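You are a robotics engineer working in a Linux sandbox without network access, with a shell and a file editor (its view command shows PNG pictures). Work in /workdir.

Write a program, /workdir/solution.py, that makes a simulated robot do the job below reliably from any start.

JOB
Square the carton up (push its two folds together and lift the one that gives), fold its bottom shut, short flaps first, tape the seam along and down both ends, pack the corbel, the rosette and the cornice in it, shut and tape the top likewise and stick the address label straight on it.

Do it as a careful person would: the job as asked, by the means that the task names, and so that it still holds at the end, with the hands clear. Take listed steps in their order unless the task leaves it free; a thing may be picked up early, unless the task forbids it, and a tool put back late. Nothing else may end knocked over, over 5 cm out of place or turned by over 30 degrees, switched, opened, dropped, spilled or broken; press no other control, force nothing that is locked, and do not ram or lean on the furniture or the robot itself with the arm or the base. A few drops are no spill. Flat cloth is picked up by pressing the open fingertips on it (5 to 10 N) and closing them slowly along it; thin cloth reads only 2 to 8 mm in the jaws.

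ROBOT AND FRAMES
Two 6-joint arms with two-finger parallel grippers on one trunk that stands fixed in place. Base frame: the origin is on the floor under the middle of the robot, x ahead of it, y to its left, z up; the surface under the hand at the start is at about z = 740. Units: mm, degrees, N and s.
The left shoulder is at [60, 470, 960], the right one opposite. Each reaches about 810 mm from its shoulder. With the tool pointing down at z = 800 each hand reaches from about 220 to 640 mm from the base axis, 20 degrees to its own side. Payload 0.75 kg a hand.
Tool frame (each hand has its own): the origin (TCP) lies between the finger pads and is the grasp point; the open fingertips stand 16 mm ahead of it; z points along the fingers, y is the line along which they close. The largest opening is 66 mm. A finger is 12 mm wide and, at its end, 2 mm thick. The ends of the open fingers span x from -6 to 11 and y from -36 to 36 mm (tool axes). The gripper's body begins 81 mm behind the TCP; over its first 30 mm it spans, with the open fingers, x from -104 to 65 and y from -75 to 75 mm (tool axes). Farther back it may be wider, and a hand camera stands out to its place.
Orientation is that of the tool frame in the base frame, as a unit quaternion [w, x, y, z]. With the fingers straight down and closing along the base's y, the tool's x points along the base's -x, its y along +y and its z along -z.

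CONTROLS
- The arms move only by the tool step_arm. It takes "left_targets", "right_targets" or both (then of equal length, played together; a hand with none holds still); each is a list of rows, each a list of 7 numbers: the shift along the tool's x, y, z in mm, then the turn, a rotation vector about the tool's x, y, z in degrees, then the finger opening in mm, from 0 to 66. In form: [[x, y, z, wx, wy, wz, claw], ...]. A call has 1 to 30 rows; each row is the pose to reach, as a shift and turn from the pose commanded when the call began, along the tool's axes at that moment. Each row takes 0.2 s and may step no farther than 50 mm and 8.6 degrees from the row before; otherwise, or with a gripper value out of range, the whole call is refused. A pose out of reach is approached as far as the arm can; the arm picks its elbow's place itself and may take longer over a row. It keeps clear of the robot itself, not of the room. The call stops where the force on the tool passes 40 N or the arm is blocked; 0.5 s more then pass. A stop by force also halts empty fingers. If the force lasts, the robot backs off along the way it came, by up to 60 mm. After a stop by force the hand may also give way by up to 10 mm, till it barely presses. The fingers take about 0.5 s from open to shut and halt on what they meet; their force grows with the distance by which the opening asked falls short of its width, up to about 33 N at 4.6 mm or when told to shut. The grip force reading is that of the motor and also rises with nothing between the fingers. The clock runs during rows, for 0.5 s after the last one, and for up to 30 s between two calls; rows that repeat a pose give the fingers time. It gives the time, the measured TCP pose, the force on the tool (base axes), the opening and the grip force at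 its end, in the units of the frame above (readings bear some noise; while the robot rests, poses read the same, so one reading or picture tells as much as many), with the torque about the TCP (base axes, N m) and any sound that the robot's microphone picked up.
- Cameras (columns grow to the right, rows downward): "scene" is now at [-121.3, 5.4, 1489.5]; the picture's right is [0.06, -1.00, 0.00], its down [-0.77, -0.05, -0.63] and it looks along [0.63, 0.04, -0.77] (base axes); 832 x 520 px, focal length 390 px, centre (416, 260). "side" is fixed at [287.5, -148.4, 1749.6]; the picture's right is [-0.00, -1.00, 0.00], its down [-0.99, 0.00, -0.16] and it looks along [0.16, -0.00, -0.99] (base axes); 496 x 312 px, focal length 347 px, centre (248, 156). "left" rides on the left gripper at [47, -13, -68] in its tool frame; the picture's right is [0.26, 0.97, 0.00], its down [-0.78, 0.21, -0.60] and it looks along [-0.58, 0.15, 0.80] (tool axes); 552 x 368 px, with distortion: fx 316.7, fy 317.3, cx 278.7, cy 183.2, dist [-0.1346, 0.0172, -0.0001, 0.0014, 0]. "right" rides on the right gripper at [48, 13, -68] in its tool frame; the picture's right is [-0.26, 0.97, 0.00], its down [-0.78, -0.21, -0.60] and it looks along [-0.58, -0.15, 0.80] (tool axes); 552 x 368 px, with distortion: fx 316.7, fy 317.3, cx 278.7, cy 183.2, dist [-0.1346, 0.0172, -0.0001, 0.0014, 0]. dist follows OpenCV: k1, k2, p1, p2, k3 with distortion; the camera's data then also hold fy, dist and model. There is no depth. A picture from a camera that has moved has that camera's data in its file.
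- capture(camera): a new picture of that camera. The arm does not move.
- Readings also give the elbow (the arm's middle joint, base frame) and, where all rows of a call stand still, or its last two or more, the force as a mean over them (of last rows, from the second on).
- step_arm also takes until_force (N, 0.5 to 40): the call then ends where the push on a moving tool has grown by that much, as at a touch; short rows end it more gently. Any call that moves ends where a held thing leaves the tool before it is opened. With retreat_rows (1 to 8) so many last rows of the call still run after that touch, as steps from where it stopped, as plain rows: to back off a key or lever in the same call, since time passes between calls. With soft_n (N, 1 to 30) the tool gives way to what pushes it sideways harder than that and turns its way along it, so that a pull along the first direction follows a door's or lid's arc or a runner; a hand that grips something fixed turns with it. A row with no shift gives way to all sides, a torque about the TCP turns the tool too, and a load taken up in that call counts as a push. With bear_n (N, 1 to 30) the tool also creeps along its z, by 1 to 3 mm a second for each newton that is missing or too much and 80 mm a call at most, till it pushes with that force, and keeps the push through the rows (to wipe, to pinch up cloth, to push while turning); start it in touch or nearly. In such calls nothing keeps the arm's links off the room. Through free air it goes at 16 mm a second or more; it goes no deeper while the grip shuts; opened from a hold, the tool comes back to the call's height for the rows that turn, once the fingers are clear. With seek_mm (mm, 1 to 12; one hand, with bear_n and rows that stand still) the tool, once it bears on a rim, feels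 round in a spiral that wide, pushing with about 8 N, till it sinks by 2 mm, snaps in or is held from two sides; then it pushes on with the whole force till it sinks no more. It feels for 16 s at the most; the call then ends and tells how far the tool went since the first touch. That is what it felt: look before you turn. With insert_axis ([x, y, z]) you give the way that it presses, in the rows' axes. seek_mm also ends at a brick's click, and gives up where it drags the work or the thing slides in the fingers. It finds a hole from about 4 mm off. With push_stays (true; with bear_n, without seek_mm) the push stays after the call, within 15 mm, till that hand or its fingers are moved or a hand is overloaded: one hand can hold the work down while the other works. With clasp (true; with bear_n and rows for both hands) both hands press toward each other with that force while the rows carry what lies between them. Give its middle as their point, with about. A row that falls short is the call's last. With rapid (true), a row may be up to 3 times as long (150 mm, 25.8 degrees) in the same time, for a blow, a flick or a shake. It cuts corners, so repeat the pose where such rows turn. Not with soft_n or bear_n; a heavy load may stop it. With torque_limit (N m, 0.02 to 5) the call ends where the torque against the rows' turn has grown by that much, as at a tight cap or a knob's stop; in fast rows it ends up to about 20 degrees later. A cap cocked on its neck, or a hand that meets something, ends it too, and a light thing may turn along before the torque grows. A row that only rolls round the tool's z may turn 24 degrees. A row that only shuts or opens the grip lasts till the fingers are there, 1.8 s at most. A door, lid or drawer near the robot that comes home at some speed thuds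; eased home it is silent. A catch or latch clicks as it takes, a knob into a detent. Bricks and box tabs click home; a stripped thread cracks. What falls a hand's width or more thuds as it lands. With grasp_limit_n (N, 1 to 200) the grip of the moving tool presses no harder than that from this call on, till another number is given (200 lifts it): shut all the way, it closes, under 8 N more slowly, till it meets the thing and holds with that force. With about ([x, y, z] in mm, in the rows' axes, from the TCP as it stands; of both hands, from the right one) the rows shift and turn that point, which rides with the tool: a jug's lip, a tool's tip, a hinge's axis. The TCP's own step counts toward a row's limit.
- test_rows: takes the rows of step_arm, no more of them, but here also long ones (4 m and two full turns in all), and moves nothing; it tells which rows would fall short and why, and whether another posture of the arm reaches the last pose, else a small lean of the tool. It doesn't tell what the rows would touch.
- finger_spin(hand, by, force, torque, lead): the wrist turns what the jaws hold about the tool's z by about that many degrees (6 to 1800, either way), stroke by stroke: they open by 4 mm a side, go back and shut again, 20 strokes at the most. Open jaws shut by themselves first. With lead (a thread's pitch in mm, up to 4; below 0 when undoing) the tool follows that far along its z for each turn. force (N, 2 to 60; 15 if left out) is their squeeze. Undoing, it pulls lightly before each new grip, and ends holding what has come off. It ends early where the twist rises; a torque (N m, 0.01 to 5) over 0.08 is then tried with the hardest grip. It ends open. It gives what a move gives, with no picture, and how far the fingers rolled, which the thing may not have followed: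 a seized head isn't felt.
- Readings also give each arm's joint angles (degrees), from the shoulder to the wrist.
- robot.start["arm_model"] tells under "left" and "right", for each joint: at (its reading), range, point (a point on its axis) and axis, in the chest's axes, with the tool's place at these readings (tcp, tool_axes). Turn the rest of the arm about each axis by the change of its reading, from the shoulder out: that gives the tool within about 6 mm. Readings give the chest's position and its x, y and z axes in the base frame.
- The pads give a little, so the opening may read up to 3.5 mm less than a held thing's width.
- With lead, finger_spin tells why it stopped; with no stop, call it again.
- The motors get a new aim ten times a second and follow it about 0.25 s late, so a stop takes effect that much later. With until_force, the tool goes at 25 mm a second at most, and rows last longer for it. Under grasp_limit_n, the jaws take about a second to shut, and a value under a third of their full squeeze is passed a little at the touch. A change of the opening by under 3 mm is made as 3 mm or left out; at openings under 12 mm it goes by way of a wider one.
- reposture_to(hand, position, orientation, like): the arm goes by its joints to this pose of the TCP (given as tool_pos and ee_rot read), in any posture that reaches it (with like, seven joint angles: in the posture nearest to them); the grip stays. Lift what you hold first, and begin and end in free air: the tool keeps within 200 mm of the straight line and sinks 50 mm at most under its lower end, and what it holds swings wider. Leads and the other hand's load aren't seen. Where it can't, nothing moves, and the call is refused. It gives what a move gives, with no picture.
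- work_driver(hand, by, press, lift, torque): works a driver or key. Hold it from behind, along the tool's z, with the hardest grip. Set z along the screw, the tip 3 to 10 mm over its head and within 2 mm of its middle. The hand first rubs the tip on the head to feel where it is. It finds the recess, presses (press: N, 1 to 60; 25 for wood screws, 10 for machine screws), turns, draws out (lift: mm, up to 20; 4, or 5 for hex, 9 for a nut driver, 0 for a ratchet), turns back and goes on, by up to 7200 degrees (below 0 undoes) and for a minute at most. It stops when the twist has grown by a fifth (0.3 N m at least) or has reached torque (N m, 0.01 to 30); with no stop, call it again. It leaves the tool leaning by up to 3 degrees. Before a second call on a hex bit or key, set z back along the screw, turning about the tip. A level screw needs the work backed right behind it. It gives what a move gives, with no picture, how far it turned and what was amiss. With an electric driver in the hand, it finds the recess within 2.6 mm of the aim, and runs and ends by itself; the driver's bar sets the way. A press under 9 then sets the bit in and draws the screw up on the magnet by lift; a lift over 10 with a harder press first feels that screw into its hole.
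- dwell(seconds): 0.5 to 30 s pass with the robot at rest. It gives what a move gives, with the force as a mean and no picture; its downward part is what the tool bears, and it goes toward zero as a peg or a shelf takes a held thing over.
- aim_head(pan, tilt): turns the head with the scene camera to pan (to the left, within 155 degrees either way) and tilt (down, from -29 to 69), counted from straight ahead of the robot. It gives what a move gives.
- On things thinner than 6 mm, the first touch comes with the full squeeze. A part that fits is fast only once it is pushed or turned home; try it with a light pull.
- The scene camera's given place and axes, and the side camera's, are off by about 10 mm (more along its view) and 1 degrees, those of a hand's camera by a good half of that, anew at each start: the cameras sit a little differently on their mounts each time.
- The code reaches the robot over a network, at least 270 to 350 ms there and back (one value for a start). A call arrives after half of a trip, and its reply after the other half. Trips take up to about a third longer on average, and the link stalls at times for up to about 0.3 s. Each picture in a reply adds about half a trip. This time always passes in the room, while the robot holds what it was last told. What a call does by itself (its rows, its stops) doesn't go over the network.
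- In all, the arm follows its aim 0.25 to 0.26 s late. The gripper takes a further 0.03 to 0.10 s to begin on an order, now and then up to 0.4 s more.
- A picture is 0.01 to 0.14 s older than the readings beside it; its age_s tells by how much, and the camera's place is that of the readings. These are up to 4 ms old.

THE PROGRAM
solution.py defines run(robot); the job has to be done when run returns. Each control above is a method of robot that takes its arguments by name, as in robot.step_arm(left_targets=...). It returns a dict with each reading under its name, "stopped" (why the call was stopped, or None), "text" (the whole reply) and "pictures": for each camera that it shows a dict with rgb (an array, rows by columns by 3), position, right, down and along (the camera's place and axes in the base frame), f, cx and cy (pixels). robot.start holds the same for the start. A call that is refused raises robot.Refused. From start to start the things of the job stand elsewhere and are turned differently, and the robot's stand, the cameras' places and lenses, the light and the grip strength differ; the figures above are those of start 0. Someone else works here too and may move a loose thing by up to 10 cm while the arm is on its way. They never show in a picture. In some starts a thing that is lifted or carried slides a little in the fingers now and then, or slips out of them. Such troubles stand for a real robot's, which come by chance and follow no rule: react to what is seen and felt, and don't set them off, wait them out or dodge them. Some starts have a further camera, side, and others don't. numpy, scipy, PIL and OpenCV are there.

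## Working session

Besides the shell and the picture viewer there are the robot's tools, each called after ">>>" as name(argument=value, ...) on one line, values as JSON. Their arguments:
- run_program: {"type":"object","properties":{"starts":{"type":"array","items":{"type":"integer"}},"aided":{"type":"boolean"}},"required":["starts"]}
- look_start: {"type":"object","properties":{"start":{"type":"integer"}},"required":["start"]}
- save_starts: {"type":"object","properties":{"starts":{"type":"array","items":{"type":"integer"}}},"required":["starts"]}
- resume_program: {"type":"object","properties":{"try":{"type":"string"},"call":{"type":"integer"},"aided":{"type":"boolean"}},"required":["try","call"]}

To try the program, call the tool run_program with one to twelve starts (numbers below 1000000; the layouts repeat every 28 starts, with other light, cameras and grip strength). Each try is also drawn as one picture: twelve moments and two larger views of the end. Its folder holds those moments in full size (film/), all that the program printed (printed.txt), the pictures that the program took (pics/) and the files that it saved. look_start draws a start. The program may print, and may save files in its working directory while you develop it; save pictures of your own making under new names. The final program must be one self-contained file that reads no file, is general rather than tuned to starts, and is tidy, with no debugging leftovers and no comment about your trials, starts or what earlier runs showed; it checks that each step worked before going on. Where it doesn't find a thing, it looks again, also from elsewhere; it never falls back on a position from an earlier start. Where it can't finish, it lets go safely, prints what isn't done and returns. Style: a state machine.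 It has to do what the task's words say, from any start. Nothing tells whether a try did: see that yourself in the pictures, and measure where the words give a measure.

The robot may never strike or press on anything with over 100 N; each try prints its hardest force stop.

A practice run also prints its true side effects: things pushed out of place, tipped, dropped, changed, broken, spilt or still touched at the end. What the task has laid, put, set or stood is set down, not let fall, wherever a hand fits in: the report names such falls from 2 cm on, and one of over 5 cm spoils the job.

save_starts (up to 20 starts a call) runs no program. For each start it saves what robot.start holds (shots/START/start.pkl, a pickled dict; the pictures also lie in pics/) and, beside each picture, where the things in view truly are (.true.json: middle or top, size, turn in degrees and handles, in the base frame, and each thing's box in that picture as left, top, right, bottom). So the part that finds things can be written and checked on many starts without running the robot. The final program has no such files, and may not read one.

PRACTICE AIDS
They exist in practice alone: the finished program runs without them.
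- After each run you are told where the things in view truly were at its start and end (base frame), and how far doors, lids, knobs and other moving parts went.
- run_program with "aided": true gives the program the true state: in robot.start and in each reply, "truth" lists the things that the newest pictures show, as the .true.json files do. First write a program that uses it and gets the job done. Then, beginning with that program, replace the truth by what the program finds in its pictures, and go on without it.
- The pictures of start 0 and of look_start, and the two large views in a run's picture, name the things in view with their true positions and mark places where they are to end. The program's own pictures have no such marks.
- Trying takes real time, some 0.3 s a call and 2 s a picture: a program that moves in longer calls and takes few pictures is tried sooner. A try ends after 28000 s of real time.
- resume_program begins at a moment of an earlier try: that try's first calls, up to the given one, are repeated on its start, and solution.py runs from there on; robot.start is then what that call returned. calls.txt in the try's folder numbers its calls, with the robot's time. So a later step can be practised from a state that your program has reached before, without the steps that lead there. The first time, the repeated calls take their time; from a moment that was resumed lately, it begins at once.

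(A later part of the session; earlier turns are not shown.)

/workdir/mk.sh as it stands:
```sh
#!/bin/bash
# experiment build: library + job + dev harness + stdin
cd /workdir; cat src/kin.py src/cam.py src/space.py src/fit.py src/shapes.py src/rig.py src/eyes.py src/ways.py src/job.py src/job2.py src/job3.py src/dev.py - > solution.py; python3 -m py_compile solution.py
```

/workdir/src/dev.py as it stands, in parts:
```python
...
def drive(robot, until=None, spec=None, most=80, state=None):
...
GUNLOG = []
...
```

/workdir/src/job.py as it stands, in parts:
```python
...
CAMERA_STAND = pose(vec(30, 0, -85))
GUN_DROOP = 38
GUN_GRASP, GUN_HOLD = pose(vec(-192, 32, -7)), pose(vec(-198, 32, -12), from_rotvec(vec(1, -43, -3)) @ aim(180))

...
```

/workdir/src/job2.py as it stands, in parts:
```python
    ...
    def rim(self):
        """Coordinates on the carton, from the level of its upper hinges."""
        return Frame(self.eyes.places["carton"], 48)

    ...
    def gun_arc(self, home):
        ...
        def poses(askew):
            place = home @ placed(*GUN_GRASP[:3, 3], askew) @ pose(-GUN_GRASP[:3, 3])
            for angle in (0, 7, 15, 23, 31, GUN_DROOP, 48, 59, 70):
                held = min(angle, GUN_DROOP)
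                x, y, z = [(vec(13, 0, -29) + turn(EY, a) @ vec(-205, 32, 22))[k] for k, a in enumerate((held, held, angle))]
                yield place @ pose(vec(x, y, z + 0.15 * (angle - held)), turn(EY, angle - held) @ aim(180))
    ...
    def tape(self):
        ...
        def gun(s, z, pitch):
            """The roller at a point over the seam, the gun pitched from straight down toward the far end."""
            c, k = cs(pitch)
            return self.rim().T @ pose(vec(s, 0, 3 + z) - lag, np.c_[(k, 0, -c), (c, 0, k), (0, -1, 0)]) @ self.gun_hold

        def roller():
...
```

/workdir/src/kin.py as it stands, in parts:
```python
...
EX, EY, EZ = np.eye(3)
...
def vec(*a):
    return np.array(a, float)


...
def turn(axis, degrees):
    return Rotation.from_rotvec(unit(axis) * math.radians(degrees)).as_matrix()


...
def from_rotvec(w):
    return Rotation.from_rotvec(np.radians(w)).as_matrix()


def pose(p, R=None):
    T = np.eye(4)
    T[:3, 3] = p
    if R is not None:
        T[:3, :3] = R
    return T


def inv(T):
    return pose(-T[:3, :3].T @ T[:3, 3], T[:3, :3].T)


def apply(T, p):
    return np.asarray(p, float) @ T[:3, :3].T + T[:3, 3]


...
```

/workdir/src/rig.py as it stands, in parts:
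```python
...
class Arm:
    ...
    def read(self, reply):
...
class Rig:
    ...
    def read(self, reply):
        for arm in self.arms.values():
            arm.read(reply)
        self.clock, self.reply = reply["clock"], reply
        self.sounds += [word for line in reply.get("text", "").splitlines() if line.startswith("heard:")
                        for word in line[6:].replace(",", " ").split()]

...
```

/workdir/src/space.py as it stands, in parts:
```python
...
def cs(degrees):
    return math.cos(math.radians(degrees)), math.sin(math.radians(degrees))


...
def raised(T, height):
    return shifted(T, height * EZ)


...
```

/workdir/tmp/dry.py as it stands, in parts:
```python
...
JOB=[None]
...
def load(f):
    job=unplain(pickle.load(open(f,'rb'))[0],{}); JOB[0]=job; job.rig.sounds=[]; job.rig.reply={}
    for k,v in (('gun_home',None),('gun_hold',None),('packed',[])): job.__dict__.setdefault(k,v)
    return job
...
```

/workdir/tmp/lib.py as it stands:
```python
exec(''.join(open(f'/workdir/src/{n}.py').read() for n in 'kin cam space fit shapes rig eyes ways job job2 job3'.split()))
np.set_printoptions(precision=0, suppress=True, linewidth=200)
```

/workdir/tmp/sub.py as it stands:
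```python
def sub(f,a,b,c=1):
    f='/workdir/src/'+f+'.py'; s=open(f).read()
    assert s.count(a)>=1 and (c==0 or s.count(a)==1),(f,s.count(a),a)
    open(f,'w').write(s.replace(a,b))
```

```bash
cd /workdir && cat src/eyes.py src/ways.py
```

```text
# How each thing's colour differs from the table's: mean and spread of brightness, red over green, green over blue.
TINTS = {"carton": [((0.35, 0.22, 0.38), (0.5, 0.12, 0.17))], "corbel": [((0.85, -0.05, 0.0), (0.3, 0.13, 0.16))],
         "rosette": [((0.6, 0.24, 0.04), (0.35, 0.09, 0.13))], "cornice": [((0.3, 0.2, 0.72), (0.55, 0.13, 0.2))],
         "gun": [((-0.35, 1.0, 0.23), (0.6, 0.25, 0.2)), ((-0.05, 0.46, 0.95), (0.6, 0.15, 0.25))],
         "label": [((0.85, 0.03, 0.08), (0.35, 0.15, 0.16))]}
# Each thing's shape, the headings at which its plan is tried, and the turns that the plan does not tell apart.
SOUGHT = {"carton": (FLAT, range(-45, 50, 5), (0,)), "gun": (GUN, range(0, 360, 10), (0,)),
          "cornice": (CORNICE, range(0, 180, 12), (0, 180)), "rosette": (ROSETTE, range(0, 90, 15), (0,)),
          "corbel": (CORBEL, range(0, 180, 12), (0, 180)), "label": (LABEL, range(-135, -40, 10), (0,))}


def lever(d):
    """Turns a twist about one point into the same motion about a point that lies d from it."""
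    A = np.eye(6)
    A[:3, 3:] = np.radians(np.cross(np.eye(3), d)).T
    return A


def along(R):
    return np.kron(np.eye(2), R)


def lying(shift, angle, height=0.7):
    """The covariance of a thing that lies level."""
    return np.diag(vec(shift, shift, height, 0.3, 0.3, angle) ** 2)


class Chart:
    """A level of the work area as a view shows it from above, in colours that count from the table's."""

    STEP = 4.0

    def __init__(self, view, z, blockers):
        self.xs, self.ys = np.arange(-40.0, 800.0, self.STEP), np.arange(-720.0, 300.0, self.STEP)
        self.points = np.stack([*np.meshgrid(self.xs, self.ys, indexing="ij"), np.full((len(self.xs), len(self.ys)), z)], -1)
        camera, eye = view.camera, view.camera.T[:3, 3]
        rays = self.points.reshape(-1, 3) - eye
        clear = (nearest(blockers, eye, rays) > 1) & (rays @ camera.T[:3, 2] > 0.5 * np.linalg.norm(rays, axis=1))
        self.seen = (camera.sample(self.points, view.free) > 0.5) & clear.reshape(self.points.shape[:2])
        tints = camera.sample(self.points, view.log) @ np.float32([[1 / 3, 1, 0], [1 / 3, -1, 1], [1 / 3, 0, -1]])
        x, y = self.points[..., 0], self.points[..., 1]
        table = tints[self.seen & (x > 300) & (x < 660) & (y > -250)]
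        table = table if len(table) > 50 else tints.reshape(-1, 3)
        usual = np.median(table[table[:, 2] <= np.percentile(table[:, 2], 40)], axis=0)
        for _ in range(4):
            usual = np.average(table, 0, np.exp(-0.5 * (((table - usual) / (0.4, 0.08, 0.1)) ** 2).sum(1)) + 1e-12)
        self.tints = tints - usual

    def likeness(self, name):
        return np.max([np.exp(-0.3 * (((self.tints - m) / s) ** 2).sum(-1)) for m, s in TINTS[name]], axis=0)

    def near_edge(self):
        """Where the table begins: a step in brightness all along it, or else under the robot's deck."""
        seen = self.seen[6:] & self.seen[:-6] & (self.ys > -600)
        step = self.tints[6:, :, 0] - self.tints[:-6, :, 0]
        rise = [np.percentile(s[k], 35) if k.sum() > 40 and x < 420 else 0.0 for x, s, k in zip(self.xs[3:], step, seen)]
        return self.xs[3 + np.argmax(np.convolve(rise, np.ones(5), "same"))] if max(rise) > 0.35 else 190.0

    def places(self, name, shape, headings, count=5):
        """Where, and how turned, the shape's plan covers the thing's colour best, with none of it around."""
        like = np.float32((self.likeness(name) - 0.3) * self.seen)
        corners = np.vstack([s.corners for s in shape.solids])[:, :2]
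        half = int(np.linalg.norm(corners, axis=1).max() / self.STEP) + 6
        scores = []
        for heading in headings:
            plan = np.zeros((2 * half + 1,) * 2, np.uint8)
            for s in shape.at(placed(0, 0, 0, heading)):
                cv2.fillConvexPoly(plan, cv2.convexHull(np.int32(np.rint(s.corners[:, 1::-1] / self.STEP)) + half), 1)
            ring = cv2.dilate(plan, np.ones((11, 11), np.uint8)) - cv2.dilate(plan, np.ones((3, 3), np.uint8))
            inside, around_it = [cv2.filter2D(image, -1, np.float32(k / k.sum()), borderType=cv2.BORDER_CONSTANT)
                                 for image, k in ((like, plan), (np.maximum(like, 0), ring))]
            scores.append(inside - 0.8 * around_it)
        best, turned = np.max(scores, axis=0), np.argmax(scores, axis=0)
        for _ in range(count):
            i, j = np.unravel_index(np.argmax(best), best.shape)
            if best[i, j] > 0.03:
                yield self.xs[i], self.ys[j], headings[turned[i, j]], float(best[i, j])
            best[max(i - 10, 0):i + 11, max(j - 10, 0):j + 11] = -1


class Eyes:
    """One Kalman filter for where the things are and for how far the cameras and hands are off."""

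    SLOTS = ("scene", "left", "right", "glance", "carton", "corbel", "rosette", "cornice", "gun", "label")

    def __init__(self, rig):
        self.rig, self.places, self.shapes, self.mounts, self.view = rig, {}, {}, {}, None
        self.slot = {name: slice(6 * i, 6 * i + 6) for i, name in enumerate(self.SLOTS)}
        self.errors = {name: np.zeros(6) for name in self.SLOTS[:4]}
        self.P = np.eye(6 * len(self.SLOTS))
        self.reset("scene", np.diag(vec(9, 9, 14, 1.0, 1.0, 1.0) ** 2))
        for hand in SIDE:
            self.reset(hand, np.diag(vec(3, 3, 3.5, 3, 3, 3) ** 2))

    def reset(self, name, covariance):
        k = self.slot[name]
        self.P[k], self.P[:, k] = 0, 0
        self.P[k, k] = covariance

    def expect(self, name, T, covariance, shape=None):
        self.places[name], self.shapes[name] = T, shape or self.shapes[name]
        self.reset(name, covariance)

    def loosen(self, name, covariance):
        self.P[self.slot[name], self.slot[name]] += covariance

    def forget(self, name):
        self.places.pop(name, None)

    def relax(self, hand):
        """Drops the part of a hand's correction that holds only near its last look."""
        self.rig.arms[hand].correct(self.errors[hand])

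    def calibrate(self, hand, camera):
        """Finds where a hand's camera sits from how it sees the open fingers."""
        arm = self.rig.arms[hand]
        camera.T = inv(arm.reading) @ camera.T
        eye = pose(camera.T[:3, 3])
        fingers = Shape([s.moved(inv(eye)) for s in finger_solids(arm.opening)], DARK, 0.0)
        fit = Fit(View(camera), fingers, eye, np.diag(vec(5, 4, 6, 0.4, 0.4, 0.4) ** 2))
        self.mounts[hand] = eye @ inv(fit.T) @ camera.T
        return fit.quality > 0.7

    def glance(self, source):
        """Takes a picture and masks the robot in it."""
        camera, arms = self.rig.look(source), self.rig.arms
        hiding = [s for hand, arm in arms.items() if hand != source for s in arm_solids(arm)]
        self.source, self.errors["glance"] = source, np.zeros(6)
        self.reset("glance", np.diag((vec(3, 3, 2.5, 0.6, 0.6, 0.5) * (1.0 if source in arms else 0.2)) ** 2))
        if source in arms:
            self.relax(source)
            camera.T = arms[source].at @ self.mounts[source]
            hiding += [s.moved(arms[source].at) for s in finger_solids(arms[source].opening, 1.5, 85.0)]
        self.mounted = camera.T
        self.place_camera(camera)
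        self.view = View(camera, hiding)

    def place_camera(self, camera):
        error = self.errors[self.source] + self.errors["glance"]
        if self.source in SIDE:
            arm = self.rig.arms[self.source]
            arm.correct(error)
            camera.T = arm.at @ self.mounts[self.source]
        else:
            camera.T = self.mounted @ nudged(np.eye(4), error)

    def sensitivity(self, name):
        """How the twist by which a thing appears off depends on each error."""
        H, p = np.zeros((6, len(self.P))), self.places[name][:3, 3]
        if self.source in SIDE:
            A = lever(p - self.rig.arms[self.source].at[:3, 3])
        else:
            A = lever(p - self.view.camera.T[:3, 3]) @ along(self.view.camera.T[:3, :3])
        H[:, self.slot[name]], H[:, self.slot[self.source]], H[:, self.slot["glance"]] = np.eye(6), -A, -A
        return H

    def blockers(self, but=None):
        others = {name: T for name, T in self.places.items() if name != but}
        fixed = [ROBOT_DECK] + [FEEDER.moved(T) for name, T in others.items() if name == "label"]
        return fixed + [s for name, T in others.items() for s in self.shapes[name].at(T)]

    def fit(self, name, draws=3000):
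        H = self.sensitivity(name)
        spread = H @ self.P @ H.T + np.diag(vec(1, 1, 1, 0.3, 0.3, 0.5) ** 2)
        return Fit(self.view, self.shapes[name], self.places[name], spread, self.blockers(name), draws)

    def take(self, name, fit):
        H, noise = self.sensitivity(name), np.diag(vec(0.8, 0.8, 0.8, 0.4, 0.4, 0.5) ** 2)
        gain = self.P @ H.T @ np.linalg.inv(np.eye(6) + fit.known @ (H @ self.P @ H.T + noise))
        change = gain @ (fit.known + np.linalg.inv(fit.spread)) @ fit.twist
        self.P -= gain @ fit.known @ H @ self.P
        self.P = (self.P + self.P.T) / 2
        for key in self.errors:
            self.errors[key] = self.errors[key] + change[self.slot[key]]
        for key in self.places:
            self.places[key] = nudged(self.places[key], change[self.slot[key]])
        self.place_camera(self.view.camera)

    def spot(self, name, quality=0.48, widely=True):
        """Whether the last picture shows a thing about where it is expected; its place is then refined."""
        fit, sure = self.fit(name), self.P.copy()
        if widely and fit.quality < 0.7 and fit.count > 5:
            self.loosen(name, lying(9, 4, 1.5))
            wide = self.fit(name, 5000)
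            if wide.quality > max(fit.quality + 0.05, quality) and wide.count > fit.count:
                fit = wide
            else:
                self.P = sure
        found = fit.quality > quality and fit.count > 14
        if found:
            self.take(name, fit)
        return found

    def look(self, source, *names):
        self.glance(source)
        return [name for name in names if name in self.places and self.spot(name)]

    def align(self, hand, name):
        """Corrects a hand's place by a thing whose own place is known, if its camera shows enough of it."""
        self.glance(hand)
        return self.spot(name, 0.5, False)

    def search(self, name, foot):
        """Looks for a thing all over the last picture, with its origin at the height foot."""
        shape, headings, turns = SOUGHT[name]
        self.forget(name)
        top = foot + 0.75 * max(s.corners[:, 2].max() for s in shape.solids)
        blockers, fits = self.blockers(), []
        for x, y, heading, score in Chart(self.view, top, blockers).places(name, shape, headings):
            for extra in turns:
                fit = Fit(self.view, shape, placed(x, y, foot, heading + extra), lying(7, 7, 8), blockers, 1000)
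                fits.append((fit.score + score, fit))
            if max(f.quality for _, f in fits) > 0.7:
                break
        if fits:
            fit = max(fits, key=lambda f: f[0])[1]
            eye, p = self.view.camera.T[:3, 3], fit.T[:3, 3]
            p = eye + (p - eye) * (foot - eye[2]) / (p[2] - eye[2])
            self.expect(name, placed(*p, heading_of(fit.T)), lying(8, 5), shape)
            if self.spot(name, 0.7 if name == "label" else 0.62):
                return True
        self.forget(name)
        return False


def by_joints(arm, start, end):
    """The path on which the joints turn evenly from one posture to another."""
    n = math.ceil(np.abs((end - start) * vec(2, 2, 1.5, 1, 1, 1)).max() / 5.01 + 1e-6)
    return [nudged(forward(arm.hand, start + (end - start) * s)[0], arm.bias) for s in np.linspace(0, 1, n + 1)[1:]]


def around(hand, A, B):
    """The two level paths round the shoulder on which the tool turns about the vertical, and little else."""
    S, M = shoulder(hand), B[:3, :3] @ A[:3, :3].T
    yaw = math.degrees(math.atan2(M[1, 0] - M[0, 1], M[0, 0] + M[1, 1]))
    rest = rotvec(turn(EZ, -yaw) @ M)
    ends = [vec(np.hypot(*(T[:2, 3] - S[:2])), bearing(hand, T[:3, 3]), T[2, 3]) for T in (A, B)]
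    for yaw in (yaw, yaw - math.copysign(360, yaw)):
        path, steps = [], max(gap(A, B)[0] / 28, abs(yaw) / 5.8, np.linalg.norm(rest) / 5.8, 1)
        for u in np.linspace(0, 1, math.ceil(steps) + 1)[1:]:
            r, a, z = ends[0] * (1 - u) + ends[1] * u
            path.append(pose(vec(*(S[:2] + r * vec(*cs(a))), z), turn(EZ, yaw * u) @ from_rotvec(rest * u) @ A[:3, :3]))
        yield path


def stretch(arm, T):
    """How far the wrist is from the shoulder."""
    T = arm.as_read(T)
    return np.linalg.norm(T[:3, 3] - HAND * T[:3, 2] - shoulder(arm.hand))


def at_ease(arm, T):
    """Whether the arm reaches T with its wrist bent down and with room to give."""
    if stretch(arm, T) > 590:
        return False
    q = posture(arm.hand, arm.as_read(T))
    return margin(q) > 6 and q[4] > 18


def easiest(arm, point):
    """The fingertips at a point, leaning away from the shoulder no more than the arm's length asks."""
    for lean in range(12, 50):
        T = tip(point, aim(bearing(arm.hand, point), lean))
        if stretch(arm, T) < 575 + 0.3 * lean:
            return T
    raise Trouble(f"the {arm.hand} hand cannot reach {np.round(point)}")


def lifted(arm, T, height):
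    """A pose raised, and drawn toward the shoulder where the arm would else be too short."""
    T = raised(T, height)
    wrist = T[:3, 3] - HAND * T[:3, 2] - shoulder(arm.hand)
    over = math.hypot(*wrist[:2]) - math.sqrt(max(580 ** 2 - wrist[2] ** 2, 1))
    return shifted(T, -max(over, 0) * unit(wrist * (1, 1, 0))) if height > 0 else T


class Ways:
    """Takes a hand through free air, round the room, the things that the eyes know of and the other arm."""

    def __init__(self, rig, eyes):
        self.rig, self.eyes, self.edge, self.back = rig, eyes, 190.0, 655.0

    def obstacles(self, hand, but=None):
        room = [block((self.edge, 1100), (-800, 1100), (500, TABLE)), block((-200, -90), (-70, 70), (800, 1600)),
                block((self.back, 1100), (-320, 1100), (TABLE, TABLE + 340)), block((-200, 1100), (-900, -700), (0, 2000)),
                block((self.edge + 90, 1100), (270, 1100), (TABLE, TABLE + 70))]
        return room + self.eyes.blockers(but) + (arm_solids(self.rig.other(hand), 0.0) if hand else [])

    def room(self, hand, poses, opening, solids, fingers=True):
        """The distance of the hand and what it holds from the solids at each pose."""
        points = np.vstack([BODY, fingers_at(opening), self.rig.arms[hand].cargo]) if fingers else BODY
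        return clearance(np.array([apply(T, points) for T in poses]), solids)

    def routes(self, arm, T, end):
        """Paths from where the arm is to the posture end at T, the low ones first."""
        hand, heights = arm.hand, [tip_of(P)[2] for P in (arm.want, T)]
        level = max(heights) - np.array(heights)
        for lifts in (level, level + 45, np.zeros(2), level + 90, level + 150, level + 220, level * 0 + 60):
            A, B = (lifted(arm, P, lift) for P, lift in zip((arm.want, T), lifts))
            up, down = dense([arm.want, A], 28), dense([T, B], 28)
            (m0, rise), (m1, fall) = (follow(hand, map(arm.as_read, p), q) for p, q in ((up, arm.q_want), (down, end)))
            if min(m0, m1) > 0:
                for path in around(hand, A, B):
                    least, angles = follow(hand, map(arm.as_read, path), rise[-1])
                    if least > 2 and np.abs(angles[-1] - fall[-1]).max() < 1:
                        yield up + path + down[-2::-1] + [T]
                yield up + by_joints(arm, rise[-1], fall[-1]) + down[-2::-1] + [T]

    def transit(self, hand, T, grip=None, speed=170.0, within=1.5):
        """Goes to T on the lowest way that is free."""
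        arm = self.rig.arms[hand]
        self.eyes.relax(hand)
        opening, solids, end = max(arm.opening, grip or 0), self.obstacles(hand), posture(hand, arm.as_read(T))
        if margin(end) < 0:
            raise Trouble(f"the {hand} hand cannot reach {np.round(tip_of(T))}")
        best, way = -np.inf, None
        for path in self.routes(arm, T, end):
            path = [arm.want] + path
            room = self.room(hand, path, opening, solids)
            run = np.cumsum([0] + [np.dot(gap(A, B), (1, 2)) for A, B in zip(path, path[1:])])
            spare = (room - np.minimum(32, np.minimum(room[0] + 0.15 * run, room[-1] + 0.15 * (run[-1] - run)))).min()
            if spare > best + 3:
                best, way = spare, path[1:]
            if best > -8:
                break
        if best < -26:
            raise Trouble(f"there is no free way for the {hand} hand")
        grip = arm.grip if grip is None else grip
        self.rig.go(**{hand: way}, speed=speed, within=within, grips={hand: max(grip, arm.grip)})
        arm.grip = grip
```

```bash
cd /workdir && python3 - <<'E'
import pickle,glob
f=sorted(glob.glob('runs/072_start17/eye_*.pkl'))[-1]
t=pickle.load(open(f,'rb'))[3]
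for k,v in t.items(): print(k, {a:b for a,b in v.items() if a not in('name','box')})
E
grep want runs/072_start17/log.txt | cut -c1-170; cat tmp/w5.py; sed -n 1,80p tmp/dry.py
```

```text
carton {'centre': [327.0, -197.0, 790.0], 'size': [210.0, 96.0, 4.0], 'yaw': 140.0, 'tilt': 90, 'foot_top_z': [742.0, 838.0], 'n': 635}
corbel {'centre': [416.0, -155.0, 772.0], 'size': [85.0, 48.0, 50.0], 'yaw': 44.0, 'tilt': 0, 'foot_top_z': [747.0, 797.0], 'n': 595}
carton inside {'top': [376.0, -138.0, 748.0], 'size': [198.0, 138.0], 'yaw': 140.0, 'n': 595}
rosette {'centre': [381.0, -112.0, 756.0], 'size': [52.0, 52.0, 22.0], 'yaw': -131.0, 'tilt': 4, 'foot_top_z': [743.0, 769.0], 'n': 595}
cornice {'centre': [368.0, -128.0, 784.0], 'size': [110.0, 44.0, 34.0], 'yaw': 50.0, 'tilt': 4, 'foot_top_z': [766.0, 803.0], 'n': 595}
address label {'centre': [627.0, -389.0, 815.0], 'size': [76.0, 114.0, 0.0], 'yaw': -93.0, 'tilt': 0, 'foot_top_z': [814.0, 816.0], 'n': 635}
carton back bottom flap {'centre': [397.0, -105.0, 742.0], 'handles': [[351.0, -106.0, 742.0]], 'moves': 'turns', 'axis': [-0.76, 0.65, 0.0], 'pivot': [421.0, -76.0, 742.0], 'now': 90.1, 'shut_open': [90.0, 0.0], 'n': 595}
carton back wall {'centre': [422.0, -77.0, 790.0], 'moves': 'turns', 'axis': [0.0, 0.0, -1.0], 'pivot': [340.0, -10.0, 790.0], 'now': 92.4, 'shut_open': [90.0, 0.0], 'n': 635}
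carton front bottom flap {'centre': [351.0, -168.0, 742.0], 'handles': [[396.0, -167.0, 742.0]], 'moves': 'turns', 'axis': [0.76, -0.65, 0.0], 'pivot': [326.0, -197.0, 742.0], 'now': 90.1, 'shut_open': [90.0, 0.0], 'n': 595}
carton left bottom flap {'centre': [425.0, -182.0, 745.0], 'handles': [[417.0, -145.0, 745.0]], 'moves': 'turns', 'axis': [0.62, 0.79, 0.0], 'pivot': [455.0, -206.0, 746.0], 'now': 89.8, 'shut_open': [90.0, 0.0], 'n': 595}
carton left wall {'centre': [456.0, -206.0, 790.0], 'moves': 'turns', 'axis': [0.0, 0.0, -1.0], 'pivot': [500.0, -146.0, 790.0], 'now': 87.6, 'shut_open': [90.0, 0.0], 'n': 635}
carton back top flap {'centre': [397.0, -106.0, 838.0], 'handles': [[377.0, -128.0, 838.0]], 'moves': 'turns', 'axis': [0.76, -0.65, 0.0], 'pivot': [422.0, -77.0, 838.0], 'now': 90.3, 'shut_open': [90.0, 0.0], 'n': 635}
carton front top flap {'centre': [351.0, -168.0, 838.0], 'handles': [[371.0, -146.0, 838.0]], 'moves': 'turns', 'axis': [-0.76, 0.65, 0.0], 'pivot': [327.0, -197.0, 838.0], 'now': 90.3, 'shut_open': [90.0, 0.0], 'n': 635}
carton left top flap {'centre': [425.0, -183.0, 834.0], 'handles': [[402.0, -164.0, 834.0]], 'moves': 'turns', 'axis': [-0.62, -0.79, 0.0], 'pivot': [456.0, -206.0, 834.0], 'now': 90.0, 'shut_open': [90.0, 0.0], 'n': 635}
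brass wing nut {'centre': [390.0, 228.0, 750.0], 'size': [42.0, 16.0, 20.0], 'yaw': -90.0, 'tilt': 0, 'foot_top_z': [740.0, 760.0], 'n': 635}
red tape gun {'centre': [468.0, -220.0, 998.0], 'size': [307.0, 125.0, 58.0], 'yaw': -36.0, 'tilt': 90, 'foot_top_z': [841.0, 1156.0], 'handles': [[450.0, -204.0, 1090.0]], 'n': 635}
red pillar {'centre': [405.0, 360.0, 784.0], 'size': [24.0, 24.0, 65.0], 'yaw': -90.0, 'tilt': 0, 'foot_top_z': [752.0, 817.0], 'n': 495}
green pillar {'centre': [405.0, 300.0, 789.0], 'size': [24.0, 24.0, 75.0], 'yaw': -90.0, 'tilt': 0, 'foot_top_z': [752.0, 827.0], 'n': 609}
cheek block {'centre': [310.0, 298.0, 760.0], 'size': [30.0, 64.0, 40.0], 'yaw': -90.0, 'tilt': 0, 'foot_top_z': [740.0, 780.0], 'n': 635}
mould slipper {'centre': [355.0, 560.0, 800.0], 'size': [280.0, 75.0, 121.0], 'yaw': -90.0, 'tilt': 0, 'foot_top_z': [740.0, 861.0], 'n': 476}
brace {'centre': [541.0, 385.0, 745.0], 'size': [189.0, 24.0, 10.0], 'yaw': -90.0, 'tilt': 0, 'foot_top_z': [740.0, 750.0], 'n': 476}
push knob {'centre': [475.0, 230.0, 763.0], 'size': [38.0, 38.0, 47.0], 'yaw': -90.0, 'tilt': 0, 'foot_top_z': [740.0, 787.0], 'n': 635}
label feeder {'centre': [653.0, -391.0, 777.0], 'size': [120.0, 118.0, 75.0], 'yaw': -93.0, 'tilt': 0, 'foot_top_z': [740.0, 815.0], 'n': 635}
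carton leaflet {'centre': [768.0, -81.0, 873.0], 'size': [420.0, 193.0, 265.0], 'yaw': -92.0, 'tilt': 0, 'foot_top_z': [740.0, 1005.0], 'n': 635}
carton right bottom flap {'centre': [323.0, -91.0, 745.0], 'handles': [[331.0, -128.0, 745.0]], 'moves': 'turns', 'axis': [-0.62, -0.79, 0.0], 'pivot': [293.0, -67.0, 746.0], 'now': 89.8, 'shut_open': [90.0, 0.0], 'n': 595}
carton right wall {'centre': [293.0, -68.0, 790.0], 'moves': 'turns', 'axis': [0.0, 0.0, -1.0], 'pivot': [248.0, -128.0, 790.0], 'now': 87.6, 'shut_open': [90.0, 0.0], 'n': 635}
carton right top flap {'centre': [322.0, -91.0, 829.0], 'handles': [[346.0, -109.0, 825.0]], 'moves': 'turns', 'axis': [0.62, 0.79, 0.0], 'pivot': [293.0, -68.0, 834.0], 'now': 98.1, 'shut_open': [90.0, 0.0], 'n': 635}
   619 want(121 -30 -30) true(123 5 -29) read(109 0 -31) psi-30 hold(-201 34 -12)(3 -42 -4) est(4 -41 -3)  c(327 -197 790) y140.0
   623 want(121 -30 -30) true(124 6 -29) read(116 -2 -32) psi-26 hold(-201 34 -13)(1 -44 -7) est(3 -41 -3) rip c(327 -197 790) y140.0
   625 want(121 -6 -30) true(123 7 -7) read(112 -1 -8) psi-24 hold(-201 34 -13)(1 -44 -10) est(3 -41 -3) rip c(327 -197 790) y140.0
   627 want(121 7 -32) true(99 9 11) read(89 2 12) psi-28 hold(-202 34 -13)(2 -44 -10) est(3 -41 -3) rip c(327 -197 790) y140.0
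   629 want(92 7 -28) true(94 12 11) read(89 2 7) psi-23 hold(-202 33 -13)(0 -45 -7) est(3 -41 -3)  c(327 -197 790) y140.0
   631 want(92 20 0) true(87 7 28) read(88 4 22) psi3 hold(-202 33 -14)(1 -43 -6) est(3 -41 -3)  c(327 -197 790) y140.0
   633 want(90 11 0) true(87 -3 13) read(89 -4 7) psi4 hold(-202 35 -14)(1 -42 -6) est(3 -41 -3)  c(327 -197 790) y140.0
   637 want(88 11 0) true(84 -1 11) read(90 0 7) psi3 hold(-201 34 -14)(1 -43 -5) est(4 -43 -2) rip c(327 -197 790) y140.0
   639 want(40 11 -6) true(35 -1 11) read(43 0 10) psi-3 hold(-201 33 -13)(0 -43 -4) est(4 -43 -2) rip c(327 -197 790) y140.0
   647 want(40 11 -6) true(35 1 10) read(40 -1 10) psi-3 hold(-202 33 -13)(-3 -43 -3) est(4 -43 -2)  c(327 -197 790) y140.0
   649 want(0 11 6) true(-6 -7 11) read(0 1 11) psi9 hold(-200 32 -14)(2 -41 -5) est(4 -43 -2) rip rip c(327 -197 790) y140.0
   651 want(0 11 6) true(-6 -7 11) read(0 1 11) psi9 hold(-200 32 -14)(2 -41 -5) est(4 -43 -2)  c(327 -197 790) y140.0
   653 want(-42 11 12) true(-44 -5 10) read(-37 2 11) psi15 hold(-200 32 -13)(1 -41 -4) est(4 -43 -2) rip c(327 -197 790) y140.0
   655 want(-42 11 12) true(-43 -5 10) read(-38 2 11) psi16 hold(-200 31 -13)(0 -40 -4) est(4 -43 -2)  c(327 -197 790) y140.0
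   657 want(-82 11 18) true(-82 -7 10) read(-76 2 11) psi22 hold(-199 31 -13)(1 -40 -4) est(4 -43 -2) rip c(327 -197 790) y140.0
   659 want(-82 11 18) true(-84 -6 10) read(-76 2 11) psi22 hold(-199 31 -13)(1 -40 -4) est(4 -43 -2)  c(327 -197 790) y140.0
   661 want(-98 11 20) true(-98 -8 11) read(-92 1 11) psi24 hold(-199 31 -13)(1 -40 -4) est(4 -43 -2) rip c(327 -197 790) y140.0
   663 want(-107 11 20) true(-105 -7 11) read(-99 2 11) psi24 hold(-198 31 -13)(2 -40 -5) est(4 -43 -2)  c(327 -197 790) y140.0
   665 want(-116 11 20) true(-127 -11 -1) read(-120 -5 0) psi22 hold(-198 31 -13)(0 -41 -4) est(4 -43 -2)  c(327 -197 790) y140.0
   667 want(-132 -20 62) true(-142 -11 -27) read(-134 5 -22) psi63 hold(-196 31 -14)(3 -38 -4) est(4 -43 -2)  c(327 -197 790) y140.0
   670 want(-121 -20 62) true(-123 -17 -30) read(-113 3 -22) psi63 hold(-197 30 -14)(2 -37 -3) est(4 -43 -2)  c(327 -197 790) y140.0
   672 want(-121 -20 62) true(-122 -25 -36) read(-115 1 -23) psi61 hold(-197 31 -14)(2 -35 -1) est(4 -43 -2)  c(327 -197 790) y140.0
   674 want(-121 -42 62) true(-122 -35 -58) read(-115 2 -41) psi60 hold(-197 31 -13)(-1 -30 1) est(4 -43 -2)  c(327 -197 790) y140.0
   676 want(-121 -20 62) true(-122 -44 -43) read(-109 2 -23) psi58 hold(-197 30 -12)(-3 -27 3) est(4 -43 -2)  c(327 -197 790) y140.0
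   678 want(-121 -42 62) true(-123 -53 -63) read(-116 1 -41) psi56 hold(-196 31 -12)(-3 -24 4) est(4 -43 -2)  c(327 -197 790) y140.0
   680 want(-121 -20 62) true(-126 -54 -57) read(-108 1 -27) psi51 hold(-196 30 -12)(-4 -22 7) est(4 -43 -2)  c(327 -197 790) y140.0
   682 want(-121 -42 62) true(-125 -64 -71) read(-115 2 -41) psi51 hold(-196 31 -11)(-7 -17 8) est(4 -43 -2) snap c(327 -198 790) y140.0
exec(open('/workdir/tmp/dry.py').read())
job=load("/workdir/runs/068_start17/mark_0595.pkl"); VERB[0]=2
run(job)
"""Kinematic dry run: exec this, then job=load(mark) or job=synth(...); run(job, state, until)."""
import pickle, traceback, sys, os
exec(open('/workdir/tmp/lib.py').read())
_s=open('/workdir/src/dev.py').read(); exec(_s[_s.index('def plain('):_s.index('def mark(')])
def ints(v): return '(' + ' '.join(str(int(round(x))) for x in v) + ')'
def DEV_gun(*a): pass
def DEV(*a,**k): pass
VERB=[1]; WORST={}
def here(): return ' '.join(f'{f.name}:{f.lineno}' for f in traceback.extract_stack() if f.filename=='<string>' and hasattr(Job,f.name) and f.name!='step')
def send(self, rows, options):
    info=[]
    for h,r in rows.items():
        a=self.arms[h]; st=0; q4=999; mg=999
        for T in r:
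            a.order(T); st=max(st,stretch(a,T)); q4=min(q4,a.q_want[4]); mg=min(mg,margin(a.q_want))
        a.reading=a.as_read(a.want); a.at=a.want if not(a.push@JOB[0].rim().vector(1,0,0)<-4.9 and a.load==3 and apply(inv(JOB[0].rim().T)@a.want,a.point)[2]>10) else shifted(a.want,JOB[0].rim().vector(-25,0,0)); a.q=a.q_want.copy(); a.told=a.reading; a.opening=a.grip if a.grip else (a.opening if a.load else 0)
        info.append((h,r,st,q4,mg))
    for h,r,st,q4,mg in info:
        a=self.arms[h]; pts=np.vstack([BODY,fingers_at(a.grip),a.cargo])
        o=clearance(np.array([apply(T,pts) for T in (r if len(rows)==1 else r[-1:])]),arm_solids(self.other(h),0.0)).min()
        c=clearance(np.array([apply(T,BODY) for T in r]),JOB[0].eyes.blockers()+[block((JOB[0].ways.edge,1100),(-800,800),(500,TABLE))]).min()
        bad=st>592 or q4<18 or mg<4 or o<12 or c<5
        if VERB[0]>1 or bad and VERB[0]: print('  ','!' if bad else ' ',h[0],len(r),'tip',ints(tip_of(a.want)),f'st{st:.0f} q4 {q4:.0f} m{mg:.0f} other{o:.0f} body{c:.0f}',here())
    self.clock+=0.2*len(r)+0.9; self.sounds+=['rip']; self.reply={'stopped':None,'text':''}
Rig.send=send
def fingers(self,hand,opening,**k):
    a=self.arms[hand]; a.grip=opening; a.opening=opening or (46.5 if JOB[0].state in ('pack','clear_table') else WIDE[0]); return a.opening
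WIDE=[24]
Rig.fingers=fingers; Rig.wait=lambda *a:None
def touch(self,hand,T,push,reach=12): self.arms[hand].push=np.asarray(push,float); self.move(**{hand:T}); return True
Rig.touch=touch
Eyes.glance=lambda self,s:None; Eyes.spot=lambda *a,**k:True
JOB=[None]
Rig.settle=lambda *a,**k:None
def load(f):
    job=unplain(pickle.load(open(f,'rb'))[0],{}); JOB[0]=job; job.rig.sounds=[]; job.rig.reply={}
    for k,v in (('gun_home',None),('gun_hold',None),('packed',[])): job.__dict__.setdefault(k,v)
    return job
def run(job,until=None,most=30):
    for _ in range(most):
        if job.state in (None,until) or not hasattr(job,job.state): break
        t=job.rig.clock; s=job.state
        try: job.state=getattr(job,job.state)()
        except Trouble as e: print('TROUBLE',e,[f'{f.name}:{f.lineno}' for f in traceback.extract_tb(e.__traceback__)[1:]]); return False
        if VERB[0]: print('==',s,f'{job.rig.clock-t:.0f}s')
    return True
```

```bash
cd /workdir && python3 - <<'E'
exec(open('tmp/sub.py').read())
sub('job','GUN_DROOP = 38','GUN_DROOP = 44')
sub('job','from_rotvec(vec(1, -43, -3))','from_rotvec(vec(1, -47, -3))')
sub('job2','(0, 7, 15, 23, 31, GUN_DROOP, 48, 59, 70)','(0, 8, 17, 26, 35, GUN_DROOP, 53, 62, 70)')
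sub('job2','''            """The roller at a point over the seam, the gun pitched from straight down toward the far end."""
            c, k = cs(pitch)
            return self.rim().T @ pose(vec(s, 0, 3 + z) - lag, np.c_[(k, 0, -c), (c, 0, k), (0, -1, 0)]) @ self.gun_hold
''','''            """The roller at a point over the seam; the gun is canted so that pressing keeps it against the hand."""
            c, k = cs(pitch)
            axes = np.c_[(k, 0, -c), (c, 0, k), (0, -1, 0)] @ turn(EY, np.interp(pitch, (-30, 20, 60), (2, 4, 7)))
            return self.rim().T @ pose(vec(s, 0, 3 + z) - lag, axes) @ self.gun_hold
''')
E
./mk.sh <<'E'
def run(robot):
    GUNLOG.append(1)
    drive(robot)
E
python3 tmp/w5.py | tail -40 | cut -c1-130
```

```text
     r 19 tip (346 -487 1030) st407 q4 78 m38 other213 body251 tape_top:1914 tape:1732 take_gun:1649 sight:1284
     r 18 tip (357 -482 856) st413 q4 52 m9 other190 body126 tape_top:1914 tape:1732 take_gun:1649 sight:1284
     r 4 tip (357 -482 781) st314 q4 37 m10 other177 body63 tape_top:1914 tape:1732 take_gun:1653
     r 3 tip (357 -482 746) st301 q4 30 m11 other177 body29 tape_top:1914 tape:1732 take_gun:1654
     r 15 tip (427 -462 882) st394 q4 33 m6 other162 body63 tape_top:1914 tape:1732 take_gun:1659
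   ! r 9 tip (421 -464 970) st498 q4 66 m4 other178 body142 tape_top:1914 tape:1732 take_gun:1662
   ! r 21 tip (513 -408 1059) st548 q4 78 m4 other166 body191 tape_top:1914 tape:1733
     r 21 tip (585 -297 1015) st522 q4 38 m46 other161 body177 tape_top:1914 tape:1733
     r 2 tip (581 -293 962) st494 q4 62 m43 other177 body141 tape_top:1914 tape:1736
     r 5 tip (567 -281 959) st481 q4 60 m44 other158 body132 tape_top:1914 tape:1737
     r 3 tip (567 -281 959) st472 q4 60 m45 other158 body132 tape_top:1914 tape:1739
     r 4 tip (567 -281 983) st479 q4 60 m45 other158 body132 tape_top:1914 tape:1739
     r 3 tip (571 -284 991) st487 q4 63 m46 other157 body150 tape_top:1914 tape:1740
     r 2 tip (571 -284 998) st489 q4 65 m47 other154 body160 tape_top:1914 tape:1740
     r 2 tip (541 -259 1007) st476 q4 59 m50 other136 body154 tape_top:1914 tape:1741
     r 7 tip (475 -207 1050) st454 q4 36 m57 other95 body167 tape_top:1914 tape:1742
     r 4 tip (474 -205 1041) st413 q4 34 m72 other96 body204 tape_top:1914 tape:1743
     r 3 tip (472 -204 1041) st410 q4 34 m72 other94 body204 tape_top:1914 tape:1745
     r 5 tip (451 -185 1036) st410 q4 34 m70 other71 body197 tape_top:1914 tape:1745
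     l 2 tip (328 -96 868) st535 q4 44 m28 other70 body50 tape_top:1914 tape:1747
   ! l 12 tip (366 -60 870) st524 q4 17 m31 other88 body32 tape_top:1914 tape:1748
     l 1 tip (366 -60 853) st464 q4 32 m32 other147 body27 tape_top:1914 tape:1749
     l 2 tip (366 -60 853) st464 q4 32 m32 other147 body27 tape_top:1914 tape:1749
     r 3 tip (451 -185 1036) st403 q4 34 m70 other62 body197 tape_top:1914 tape:1751
     r 12 tip (390 -134 1043) st403 q4 29 m67 other41 body197 tape_top:1914 tape:1751
     r 3 tip (390 -134 1043) st390 q4 30 m67 other41 body205 tape_top:1914 tape:1751
     r 9 tip (343 -94 1044) st394 q4 30 m67 other19 body201 tape_top:1914 tape:1751
     r 3 tip (343 -94 1044) st394 q4 36 m68 other19 body201 tape_top:1914 tape:1751
     r 9 tip (297 -55 1042) st411 q4 36 m68 other17 body196 tape_top:1914 tape:1751
     r 3 tip (297 -55 1042) st411 q4 46 m71 other28 body196 tape_top:1914 tape:1752
     r 4 tip (280 -41 1041) st420 q4 47 m68 other32 body193 tape_top:1914 tape:1753
     r 3 tip (273 -35 1041) st424 q4 50 m67 other35 body193 tape_top:1914 tape:1753
     r 3 tip (266 -29 1041) st428 q4 52 m67 other32 body193 tape_top:1914 tape:1753
     r 3 tip (260 -23 1041) st432 q4 53 m66 other27 body193 tape_top:1914 tape:1753
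     r 3 tip (253 -17 1041) st436 q4 54 m65 other22 body193 tape_top:1914 tape:1753
     r 3 tip (246 -11 1041) st441 q4 55 m64 other23 body193 tape_top:1914 tape:1753
TROUBLE the roller does not come over the edge ['tape_top:1914', 'tape:1753', 'over_edge:1731']
```

```bash
cd /workdir && python3 - <<'E'
s=open('tmp/dry.py').read()
s=s.replace("a.q=a.q_want.copy();","a.at=raised(a.at,-12) if a.load==3 and a.push[2]<-4 and apply(inv(JOB[0].rim().T)@a.want,a.point)[0]<-112 else a.at; a.q=a.q_want.copy();")
open('tmp/dry.py','w').write(s)
E
python3 tmp/w5.py | tail -22 | cut -c1-130
```

```text
     r 3 tip (343 -94 1044) st394 q4 36 m68 other19 body201 tape_top:1914 tape:1751
     r 9 tip (297 -55 1042) st411 q4 36 m68 other17 body196 tape_top:1914 tape:1751
     r 3 tip (297 -55 1042) st411 q4 46 m71 other28 body196 tape_top:1914 tape:1752
     r 4 tip (280 -41 1041) st420 q4 47 m68 other32 body193 tape_top:1914 tape:1753
     r 3 tip (273 -35 1041) st424 q4 50 m67 other35 body193 tape_top:1914 tape:1753
     r 3 tip (266 -29 1041) st428 q4 52 m67 other32 body193 tape_top:1914 tape:1753
     r 16 tip (162 48 942) st500 q4 53 m31 other24 body66 tape_top:1914 tape:1756
     r 4 tip (171 41 942) st495 q4 83 m32 other32 body66 tape_top:1914 tape:1758
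     r 3 tip (171 41 942) st491 q4 83 m33 other35 body66 tape_top:1914 tape:1759
     r 4 tip (171 41 920) st491 q4 82 m30 other30 body44 tape_top:1914 tape:1759
     r 4 tip (171 41 902) st489 q4 81 m28 other27 body26 tape_top:1914 tape:1760
     r 27 tip (303 -58 1118) st487 q4 47 m30 other22 body37 tape_top:1914 tape:1763
     l 3 tip (366 -60 913) st470 q4 32 m35 other74 body34 tape_top:1914 tape:1765
     r 22 tip (426 -272 1102) st542 q4 51 m17 other23 body283 tape_top:1914 tape:1766 put_gun_back:1772
   ! r 21 tip (421 -464 970) st551 q4 105 m4 other114 body171 tape_top:1914 tape:1766 put_gun_back:1772
   ! r 9 tip (427 -462 882) st490 q4 61 m4 other257 body137 tape_top:1914 tape:1766 put_gun_back:1773
     r 16 tip (357 -482 746) st385 q4 30 m7 other278 body61 tape_top:1914 tape:1766 put_gun_back:1775
     r 4 tip (357 -482 856) st320 q4 35 m10 other281 body61 tape_top:1914 tape:1766 put_gun_back:1778
     l 23 tip (330 400 1030) st501 q4 35 m41 other236 body86 tape_top:1915 rest:1219
     r 19 tip (345 -487 1030) st413 q4 57 m9 other637 body128 tape_top:1915 rest:1219
     r 18 tip (330 -490 1030) st404 q4 78 m39 other631 body251 tape_top:1915 rest:1219
== tape_top 126s
```

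>>> resume_program(try="runs/068_start17", call=595, aided=true)

```text
start 17: the program ran to its end; ended at 1235 s after 79 calls; force stops 0; side effects: sample carton back top is still touched; carton taper is still touched; picture: runs/073_start17/film.png
truly, at the start (base frame, mm): carton middle [397.0, -106.0, 742.0], turned -80.0 degrees; corbel middle [592.0, 59.0, 765.0], turned -117.0 degrees; carton inside top [355.0, -113.0, 818.0], turned -80.0 degrees; rosette middle [294.0, 133.0, 751.0], turned -31.0 degrees; cornice middle [418.0, 132.0, 757.0], turned 150.0 degrees; address label middle [627.0, -389.0, 815.0], turned -93.0 degrees; carton back bottom flap middle [339.0, -269.0, 751.0], turned to 0.0 degrees (shut 90.0, open 0.0); carton back wall middle [424.0, -253.0, 751.0], turned to 178.0 degrees (shut 90.0, open 0.0); carton front bottom flap middle [312.0, -121.0, 742.0], turned to 0.0 degrees (shut 90.0, open 0.0); carton left bottom flap middle [310.0, -91.0, 748.0], turned to 0.0 degrees (shut 90.0, open 0.0); carton left wall middle [391.0, -76.0, 748.0], turned to 2.0 degrees (shut 90.0, open 0.0); carton back top flap middle [509.0, -238.0, 751.0], turned to 0.0 degrees (shut 90.0, open 0.0); carton front top flap middle [482.0, -90.0, 742.0], turned to 0.0 degrees (shut 90.0, open 0.0); carton left top flap middle [472.0, -61.0, 748.0], turned to 0.0 degrees (shut 90.0, open 0.0); brass wing nut middle [320.0, 228.0, 750.0], turned -90.0 degrees; red tape gun middle [404.0, -468.0, 769.0], turned 8.0 degrees
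truly, at the end (base frame, mm): carton middle [327.0, -198.0, 790.0], turned 140.0 degrees; address label middle [627.0, -389.0, 815.0], turned -93.0 degrees; carton right top flap middle [323.0, -91.0, 829.0], turned to 98.0 degrees (shut 90.0, open 0.0); carton back top flap middle [397.0, -106.0, 838.0], turned to 90.3 degrees (shut 90.0, open 0.0); red tape gun middle [187.0, -34.0, 894.0], turned -55.0 degrees; carton back wall middle [422.0, -76.0, 790.0], turned to 92.5 degrees (shut 90.0, open 0.0); carton right wall middle [293.0, -68.0, 790.0], turned to 87.5 degrees (shut 90.0, open 0.0); carton front top flap middle [352.0, -168.0, 838.0], turned to 90.3 degrees (shut 90.0, open 0.0); carton left top flap middle [426.0, -183.0, 834.0], turned to 90.0 degrees (shut 90.0, open 0.0); carton left wall middle [456.0, -206.0, 790.0], turned to 87.5 degrees (shut 90.0, open 0.0); brass wing nut middle [390.0, 228.0, 750.0], turned -90.0 degrees; brass wing nut middle [320.0, 228.0, 750.0], turned -90.0 degrees; push knob middle [475.0, 230.0, 763.0], turned -90.0 degrees; cheek block middle [310.0, 298.0, 760.0], turned -90.0 degrees; green pillar middle [405.0, 300.0, 789.0], turned -90.0 degrees; cheek block middle [310.0, 360.0, 760.0], turned -90.0 degrees
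truly, parts that move: carton back bottom flap turns from 90 (shut) to 0 (open) degrees: 0 at the start, 0 to 0 on the way, 0 at the end; carton back wall turns from 90 (shut) to 0 (open) degrees: 178 at the start, 92.4 to 178 on the way, 92.5 at the end; carton front bottom flap turns from 90 (shut) to 0 (open) degrees: 0 at the start, 0 to 0 on the way, 0 at the end; carton left bottom flap turns from 90 (shut) to 0 (open) degrees: 0 at the start, 0 to 0 on the way, 0 at the end; carton left wall turns from 90 (shut) to 0 (open) degrees: 2 at the start, 2 to 87.6 on the way, 87.5 at the end; carton back top flap turns from 90 (shut) to 0 (open) degrees: 0 at the start, 0 to 90.3 on the way, 90.3 at the end; carton front top flap turns from 90 (shut) to 0 (open) degrees: 0 at the start, 0 to 90.3 on the way, 90.3 at the end; carton left top flap turns from 90 (shut) to 0 (open) degrees: 0 at the start, 0 to 90 on the way, 90 at the end
```

```bash
cd /workdir && grep -E "want|TROUBLE|STOP| gun " runs/073_start17/log.txt | cut -c1-150
```

```text
  598 r gun ok q0.66 n106 at(552 -472 769) h12 tw(1 4 0 0 0 0) err(0 -4 0) -1
  608 s gun ok q0.78 n53 at(475 -253 858) h144 tw(-14 -18 -8 -2 1 5) err(5 1 -6) -1
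  609 l gun ok q0.61 n46 at(470 -252 860) h146 tw(-6 -2 0 1 3 0) err(0 2 -3) -1
   613 want(121 -30 -30) true(124 -7 -33) read(117 -2 -32) psi-28 hold(-201 35 -20)(6 -42 -7) est(4 -42 -3)  c(327 -197 790) y140.0
  614 s gun ok q0.76 n43 at(465 -215 808) h137 tw(-1 -2 -2 0 0 1) err(1 4 -2) -3
  615 l gun ok q0.63 n64 at(464 -215 810) h137 tw(-3 0 5 0 -1 0) err(1 4 0) -3
   617 want(121 -30 -30) true(121 -4 -36) read(115 -1 -34) psi-26 hold(-201 35 -21)(5 -42 -9) est(6 -42 -4) rip c(327 -197 790) y140.0
   619 want(121 -6 -30) true(120 0 -10) read(120 1 -11) psi-25 hold(-202 34 -21)(4 -43 -8) est(6 -42 -4) rip c(327 -197 790) y140.0
   621 want(121 7 -32) true(89 1 12) read(88 5 14) psi-31 hold(-203 34 -21)(5 -42 -9) est(6 -42 -4) rip c(327 -197 790) y140.0
   623 want(92 7 -28) true(88 1 10) read(89 4 10) psi-25 hold(-202 34 -21)(4 -42 -8) est(6 -42 -4)  c(327 -197 790) y140.0
   625 want(92 20 0) true(87 -10 25) read(87 4 23) psi3 hold(-201 35 -22)(6 -39 -9) est(6 -42 -4)  c(327 -197 790) y140.0
   627 want(90 11 0) true(86 -16 10) read(89 -3 8) psi4 hold(-201 35 -22)(5 -40 -8) est(6 -42 -4) rip c(327 -197 790) y140.0
  628 s gun ok q0.64 n31 at(431 -199 853) h-172 tw(-11 -4 0 -3 4 1) err(-2 4 1) -6
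  629 l gun ok q0.60 n50 at(424 -192 854) h-171 tw(-8 7 1 0 -1 0) err(-9 12 2) -5
   631 want(88 11 0) true(82 -8 11) read(89 -2 11) psi3 hold(-201 35 -21)(4 -38 -7) est(7 -38 -4)  c(327 -197 790) y140.0
   633 want(40 11 -6) true(35 -3 11) read(42 1 10) psi-3 hold(-201 34 -21)(0 -39 -5) est(7 -38 -4) rip c(327 -197 790) y140.0
   641 want(40 11 -6) true(31 -6 10) read(40 -1 10) psi-3 hold(-202 35 -21)(4 -38 -6) est(7 -38 -4)  c(327 -197 790) y140.0
   643 want(0 11 6) true(-5 -8 10) read(0 3 11) psi9 hold(-201 32 -21)(3 -37 -6) est(7 -38 -4) rip rip c(327 -197 790) y140.0
   645 want(0 11 6) true(-5 -8 10) read(1 3 11) psi9 hold(-200 32 -21)(3 -37 -6) est(7 -38 -4)  c(327 -197 790) y140.0
   647 want(-42 11 12) true(-44 -8 10) read(-38 4 11) psi16 hold(-200 32 -21)(3 -36 -6) est(7 -38 -4) rip c(327 -197 790) y140.0
   649 want(-42 11 12) true(-44 -8 10) read(-38 4 11) psi16 hold(-200 32 -21)(3 -36 -6) est(7 -38 -4)  c(327 -197 790) y140.0
   651 want(-82 11 18) true(-82 -11 11) read(-76 2 11) psi23 hold(-198 32 -21)(3 -36 -6) est(7 -38 -4) rip c(327 -197 790) y140.0
   653 want(-82 11 18) true(-83 -11 11) read(-76 3 11) psi22 hold(-198 32 -21)(3 -36 -6) est(7 -38 -4)  c(327 -197 790) y140.0
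   655 want(-98 11 20) true(-105 -13 9) read(-98 1 10) psi23 hold(-198 32 -21)(4 -36 -6) est(7 -38 -4) rip c(327 -197 790) y140.0
   657 want(-107 11 20) true(-121 -16 1) read(-115 -3 1) psi22 hold(-199 32 -20)(3 -36 -6) est(7 -38 -4)  c(327 -197 790) y140.0
   659 want(-132 -20 62) true(-140 -13 -25) read(-137 7 -24) psi63 hold(-196 32 -20)(5 -34 -6) est(7 -38 -4)  c(327 -197 790) y140.0
   662 want(-121 -20 62) true(-122 -25 -35) read(-112 3 -24) psi61 hold(-197 31 -21)(4 -31 -3) est(7 -38 -4)  c(327 -197 790) y140.0
   664 want(-121 -20 62) true(-122 -29 -41) read(-118 2 -26) psi59 hold(-198 31 -20)(4 -30 -1) est(7 -38 -4)  c(327 -197 790) y140.0
   666 want(-121 -42 62) true(-121 -32 -61) read(-120 0 -47) psi59 hold(-197 32 -21)(3 -30 -2) est(7 -38 -4)  c(327 -197 790) y140.0
   668 want(-121 -20 62) true(-125 -59 -48) read(-112 1 -29) psi57 hold(-198 30 -21)(-7 -20 1) est(7 -38 -4)  c(327 -197 790) y140.0
   670 want(-121 -42 62) true(-124 -60 -68) read(-119 -1 -48) psi55 hold(-198 31 -22)(-7 -20 1) est(7 -38 -4)  c(327 -197 790) y140.0
   672 want(-121 -20 62) true(-124 -59 -56) read(-116 0 -33) psi54 hold(-198 31 -21)(-7 -19 2) est(7 -38 -4)  c(327 -197 790) y140.0
   674 want(-121 -42 62) true(-124 -61 -70) read(-119 1 -44) psi54 hold(-198 31 -22)(-7 -19 3) est(7 -38 -4)  c(327 -198 790) y140.0
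TROUBLE Trouble('the tape does not stick') tape_top:1914 tape:1759 lay:1723
```

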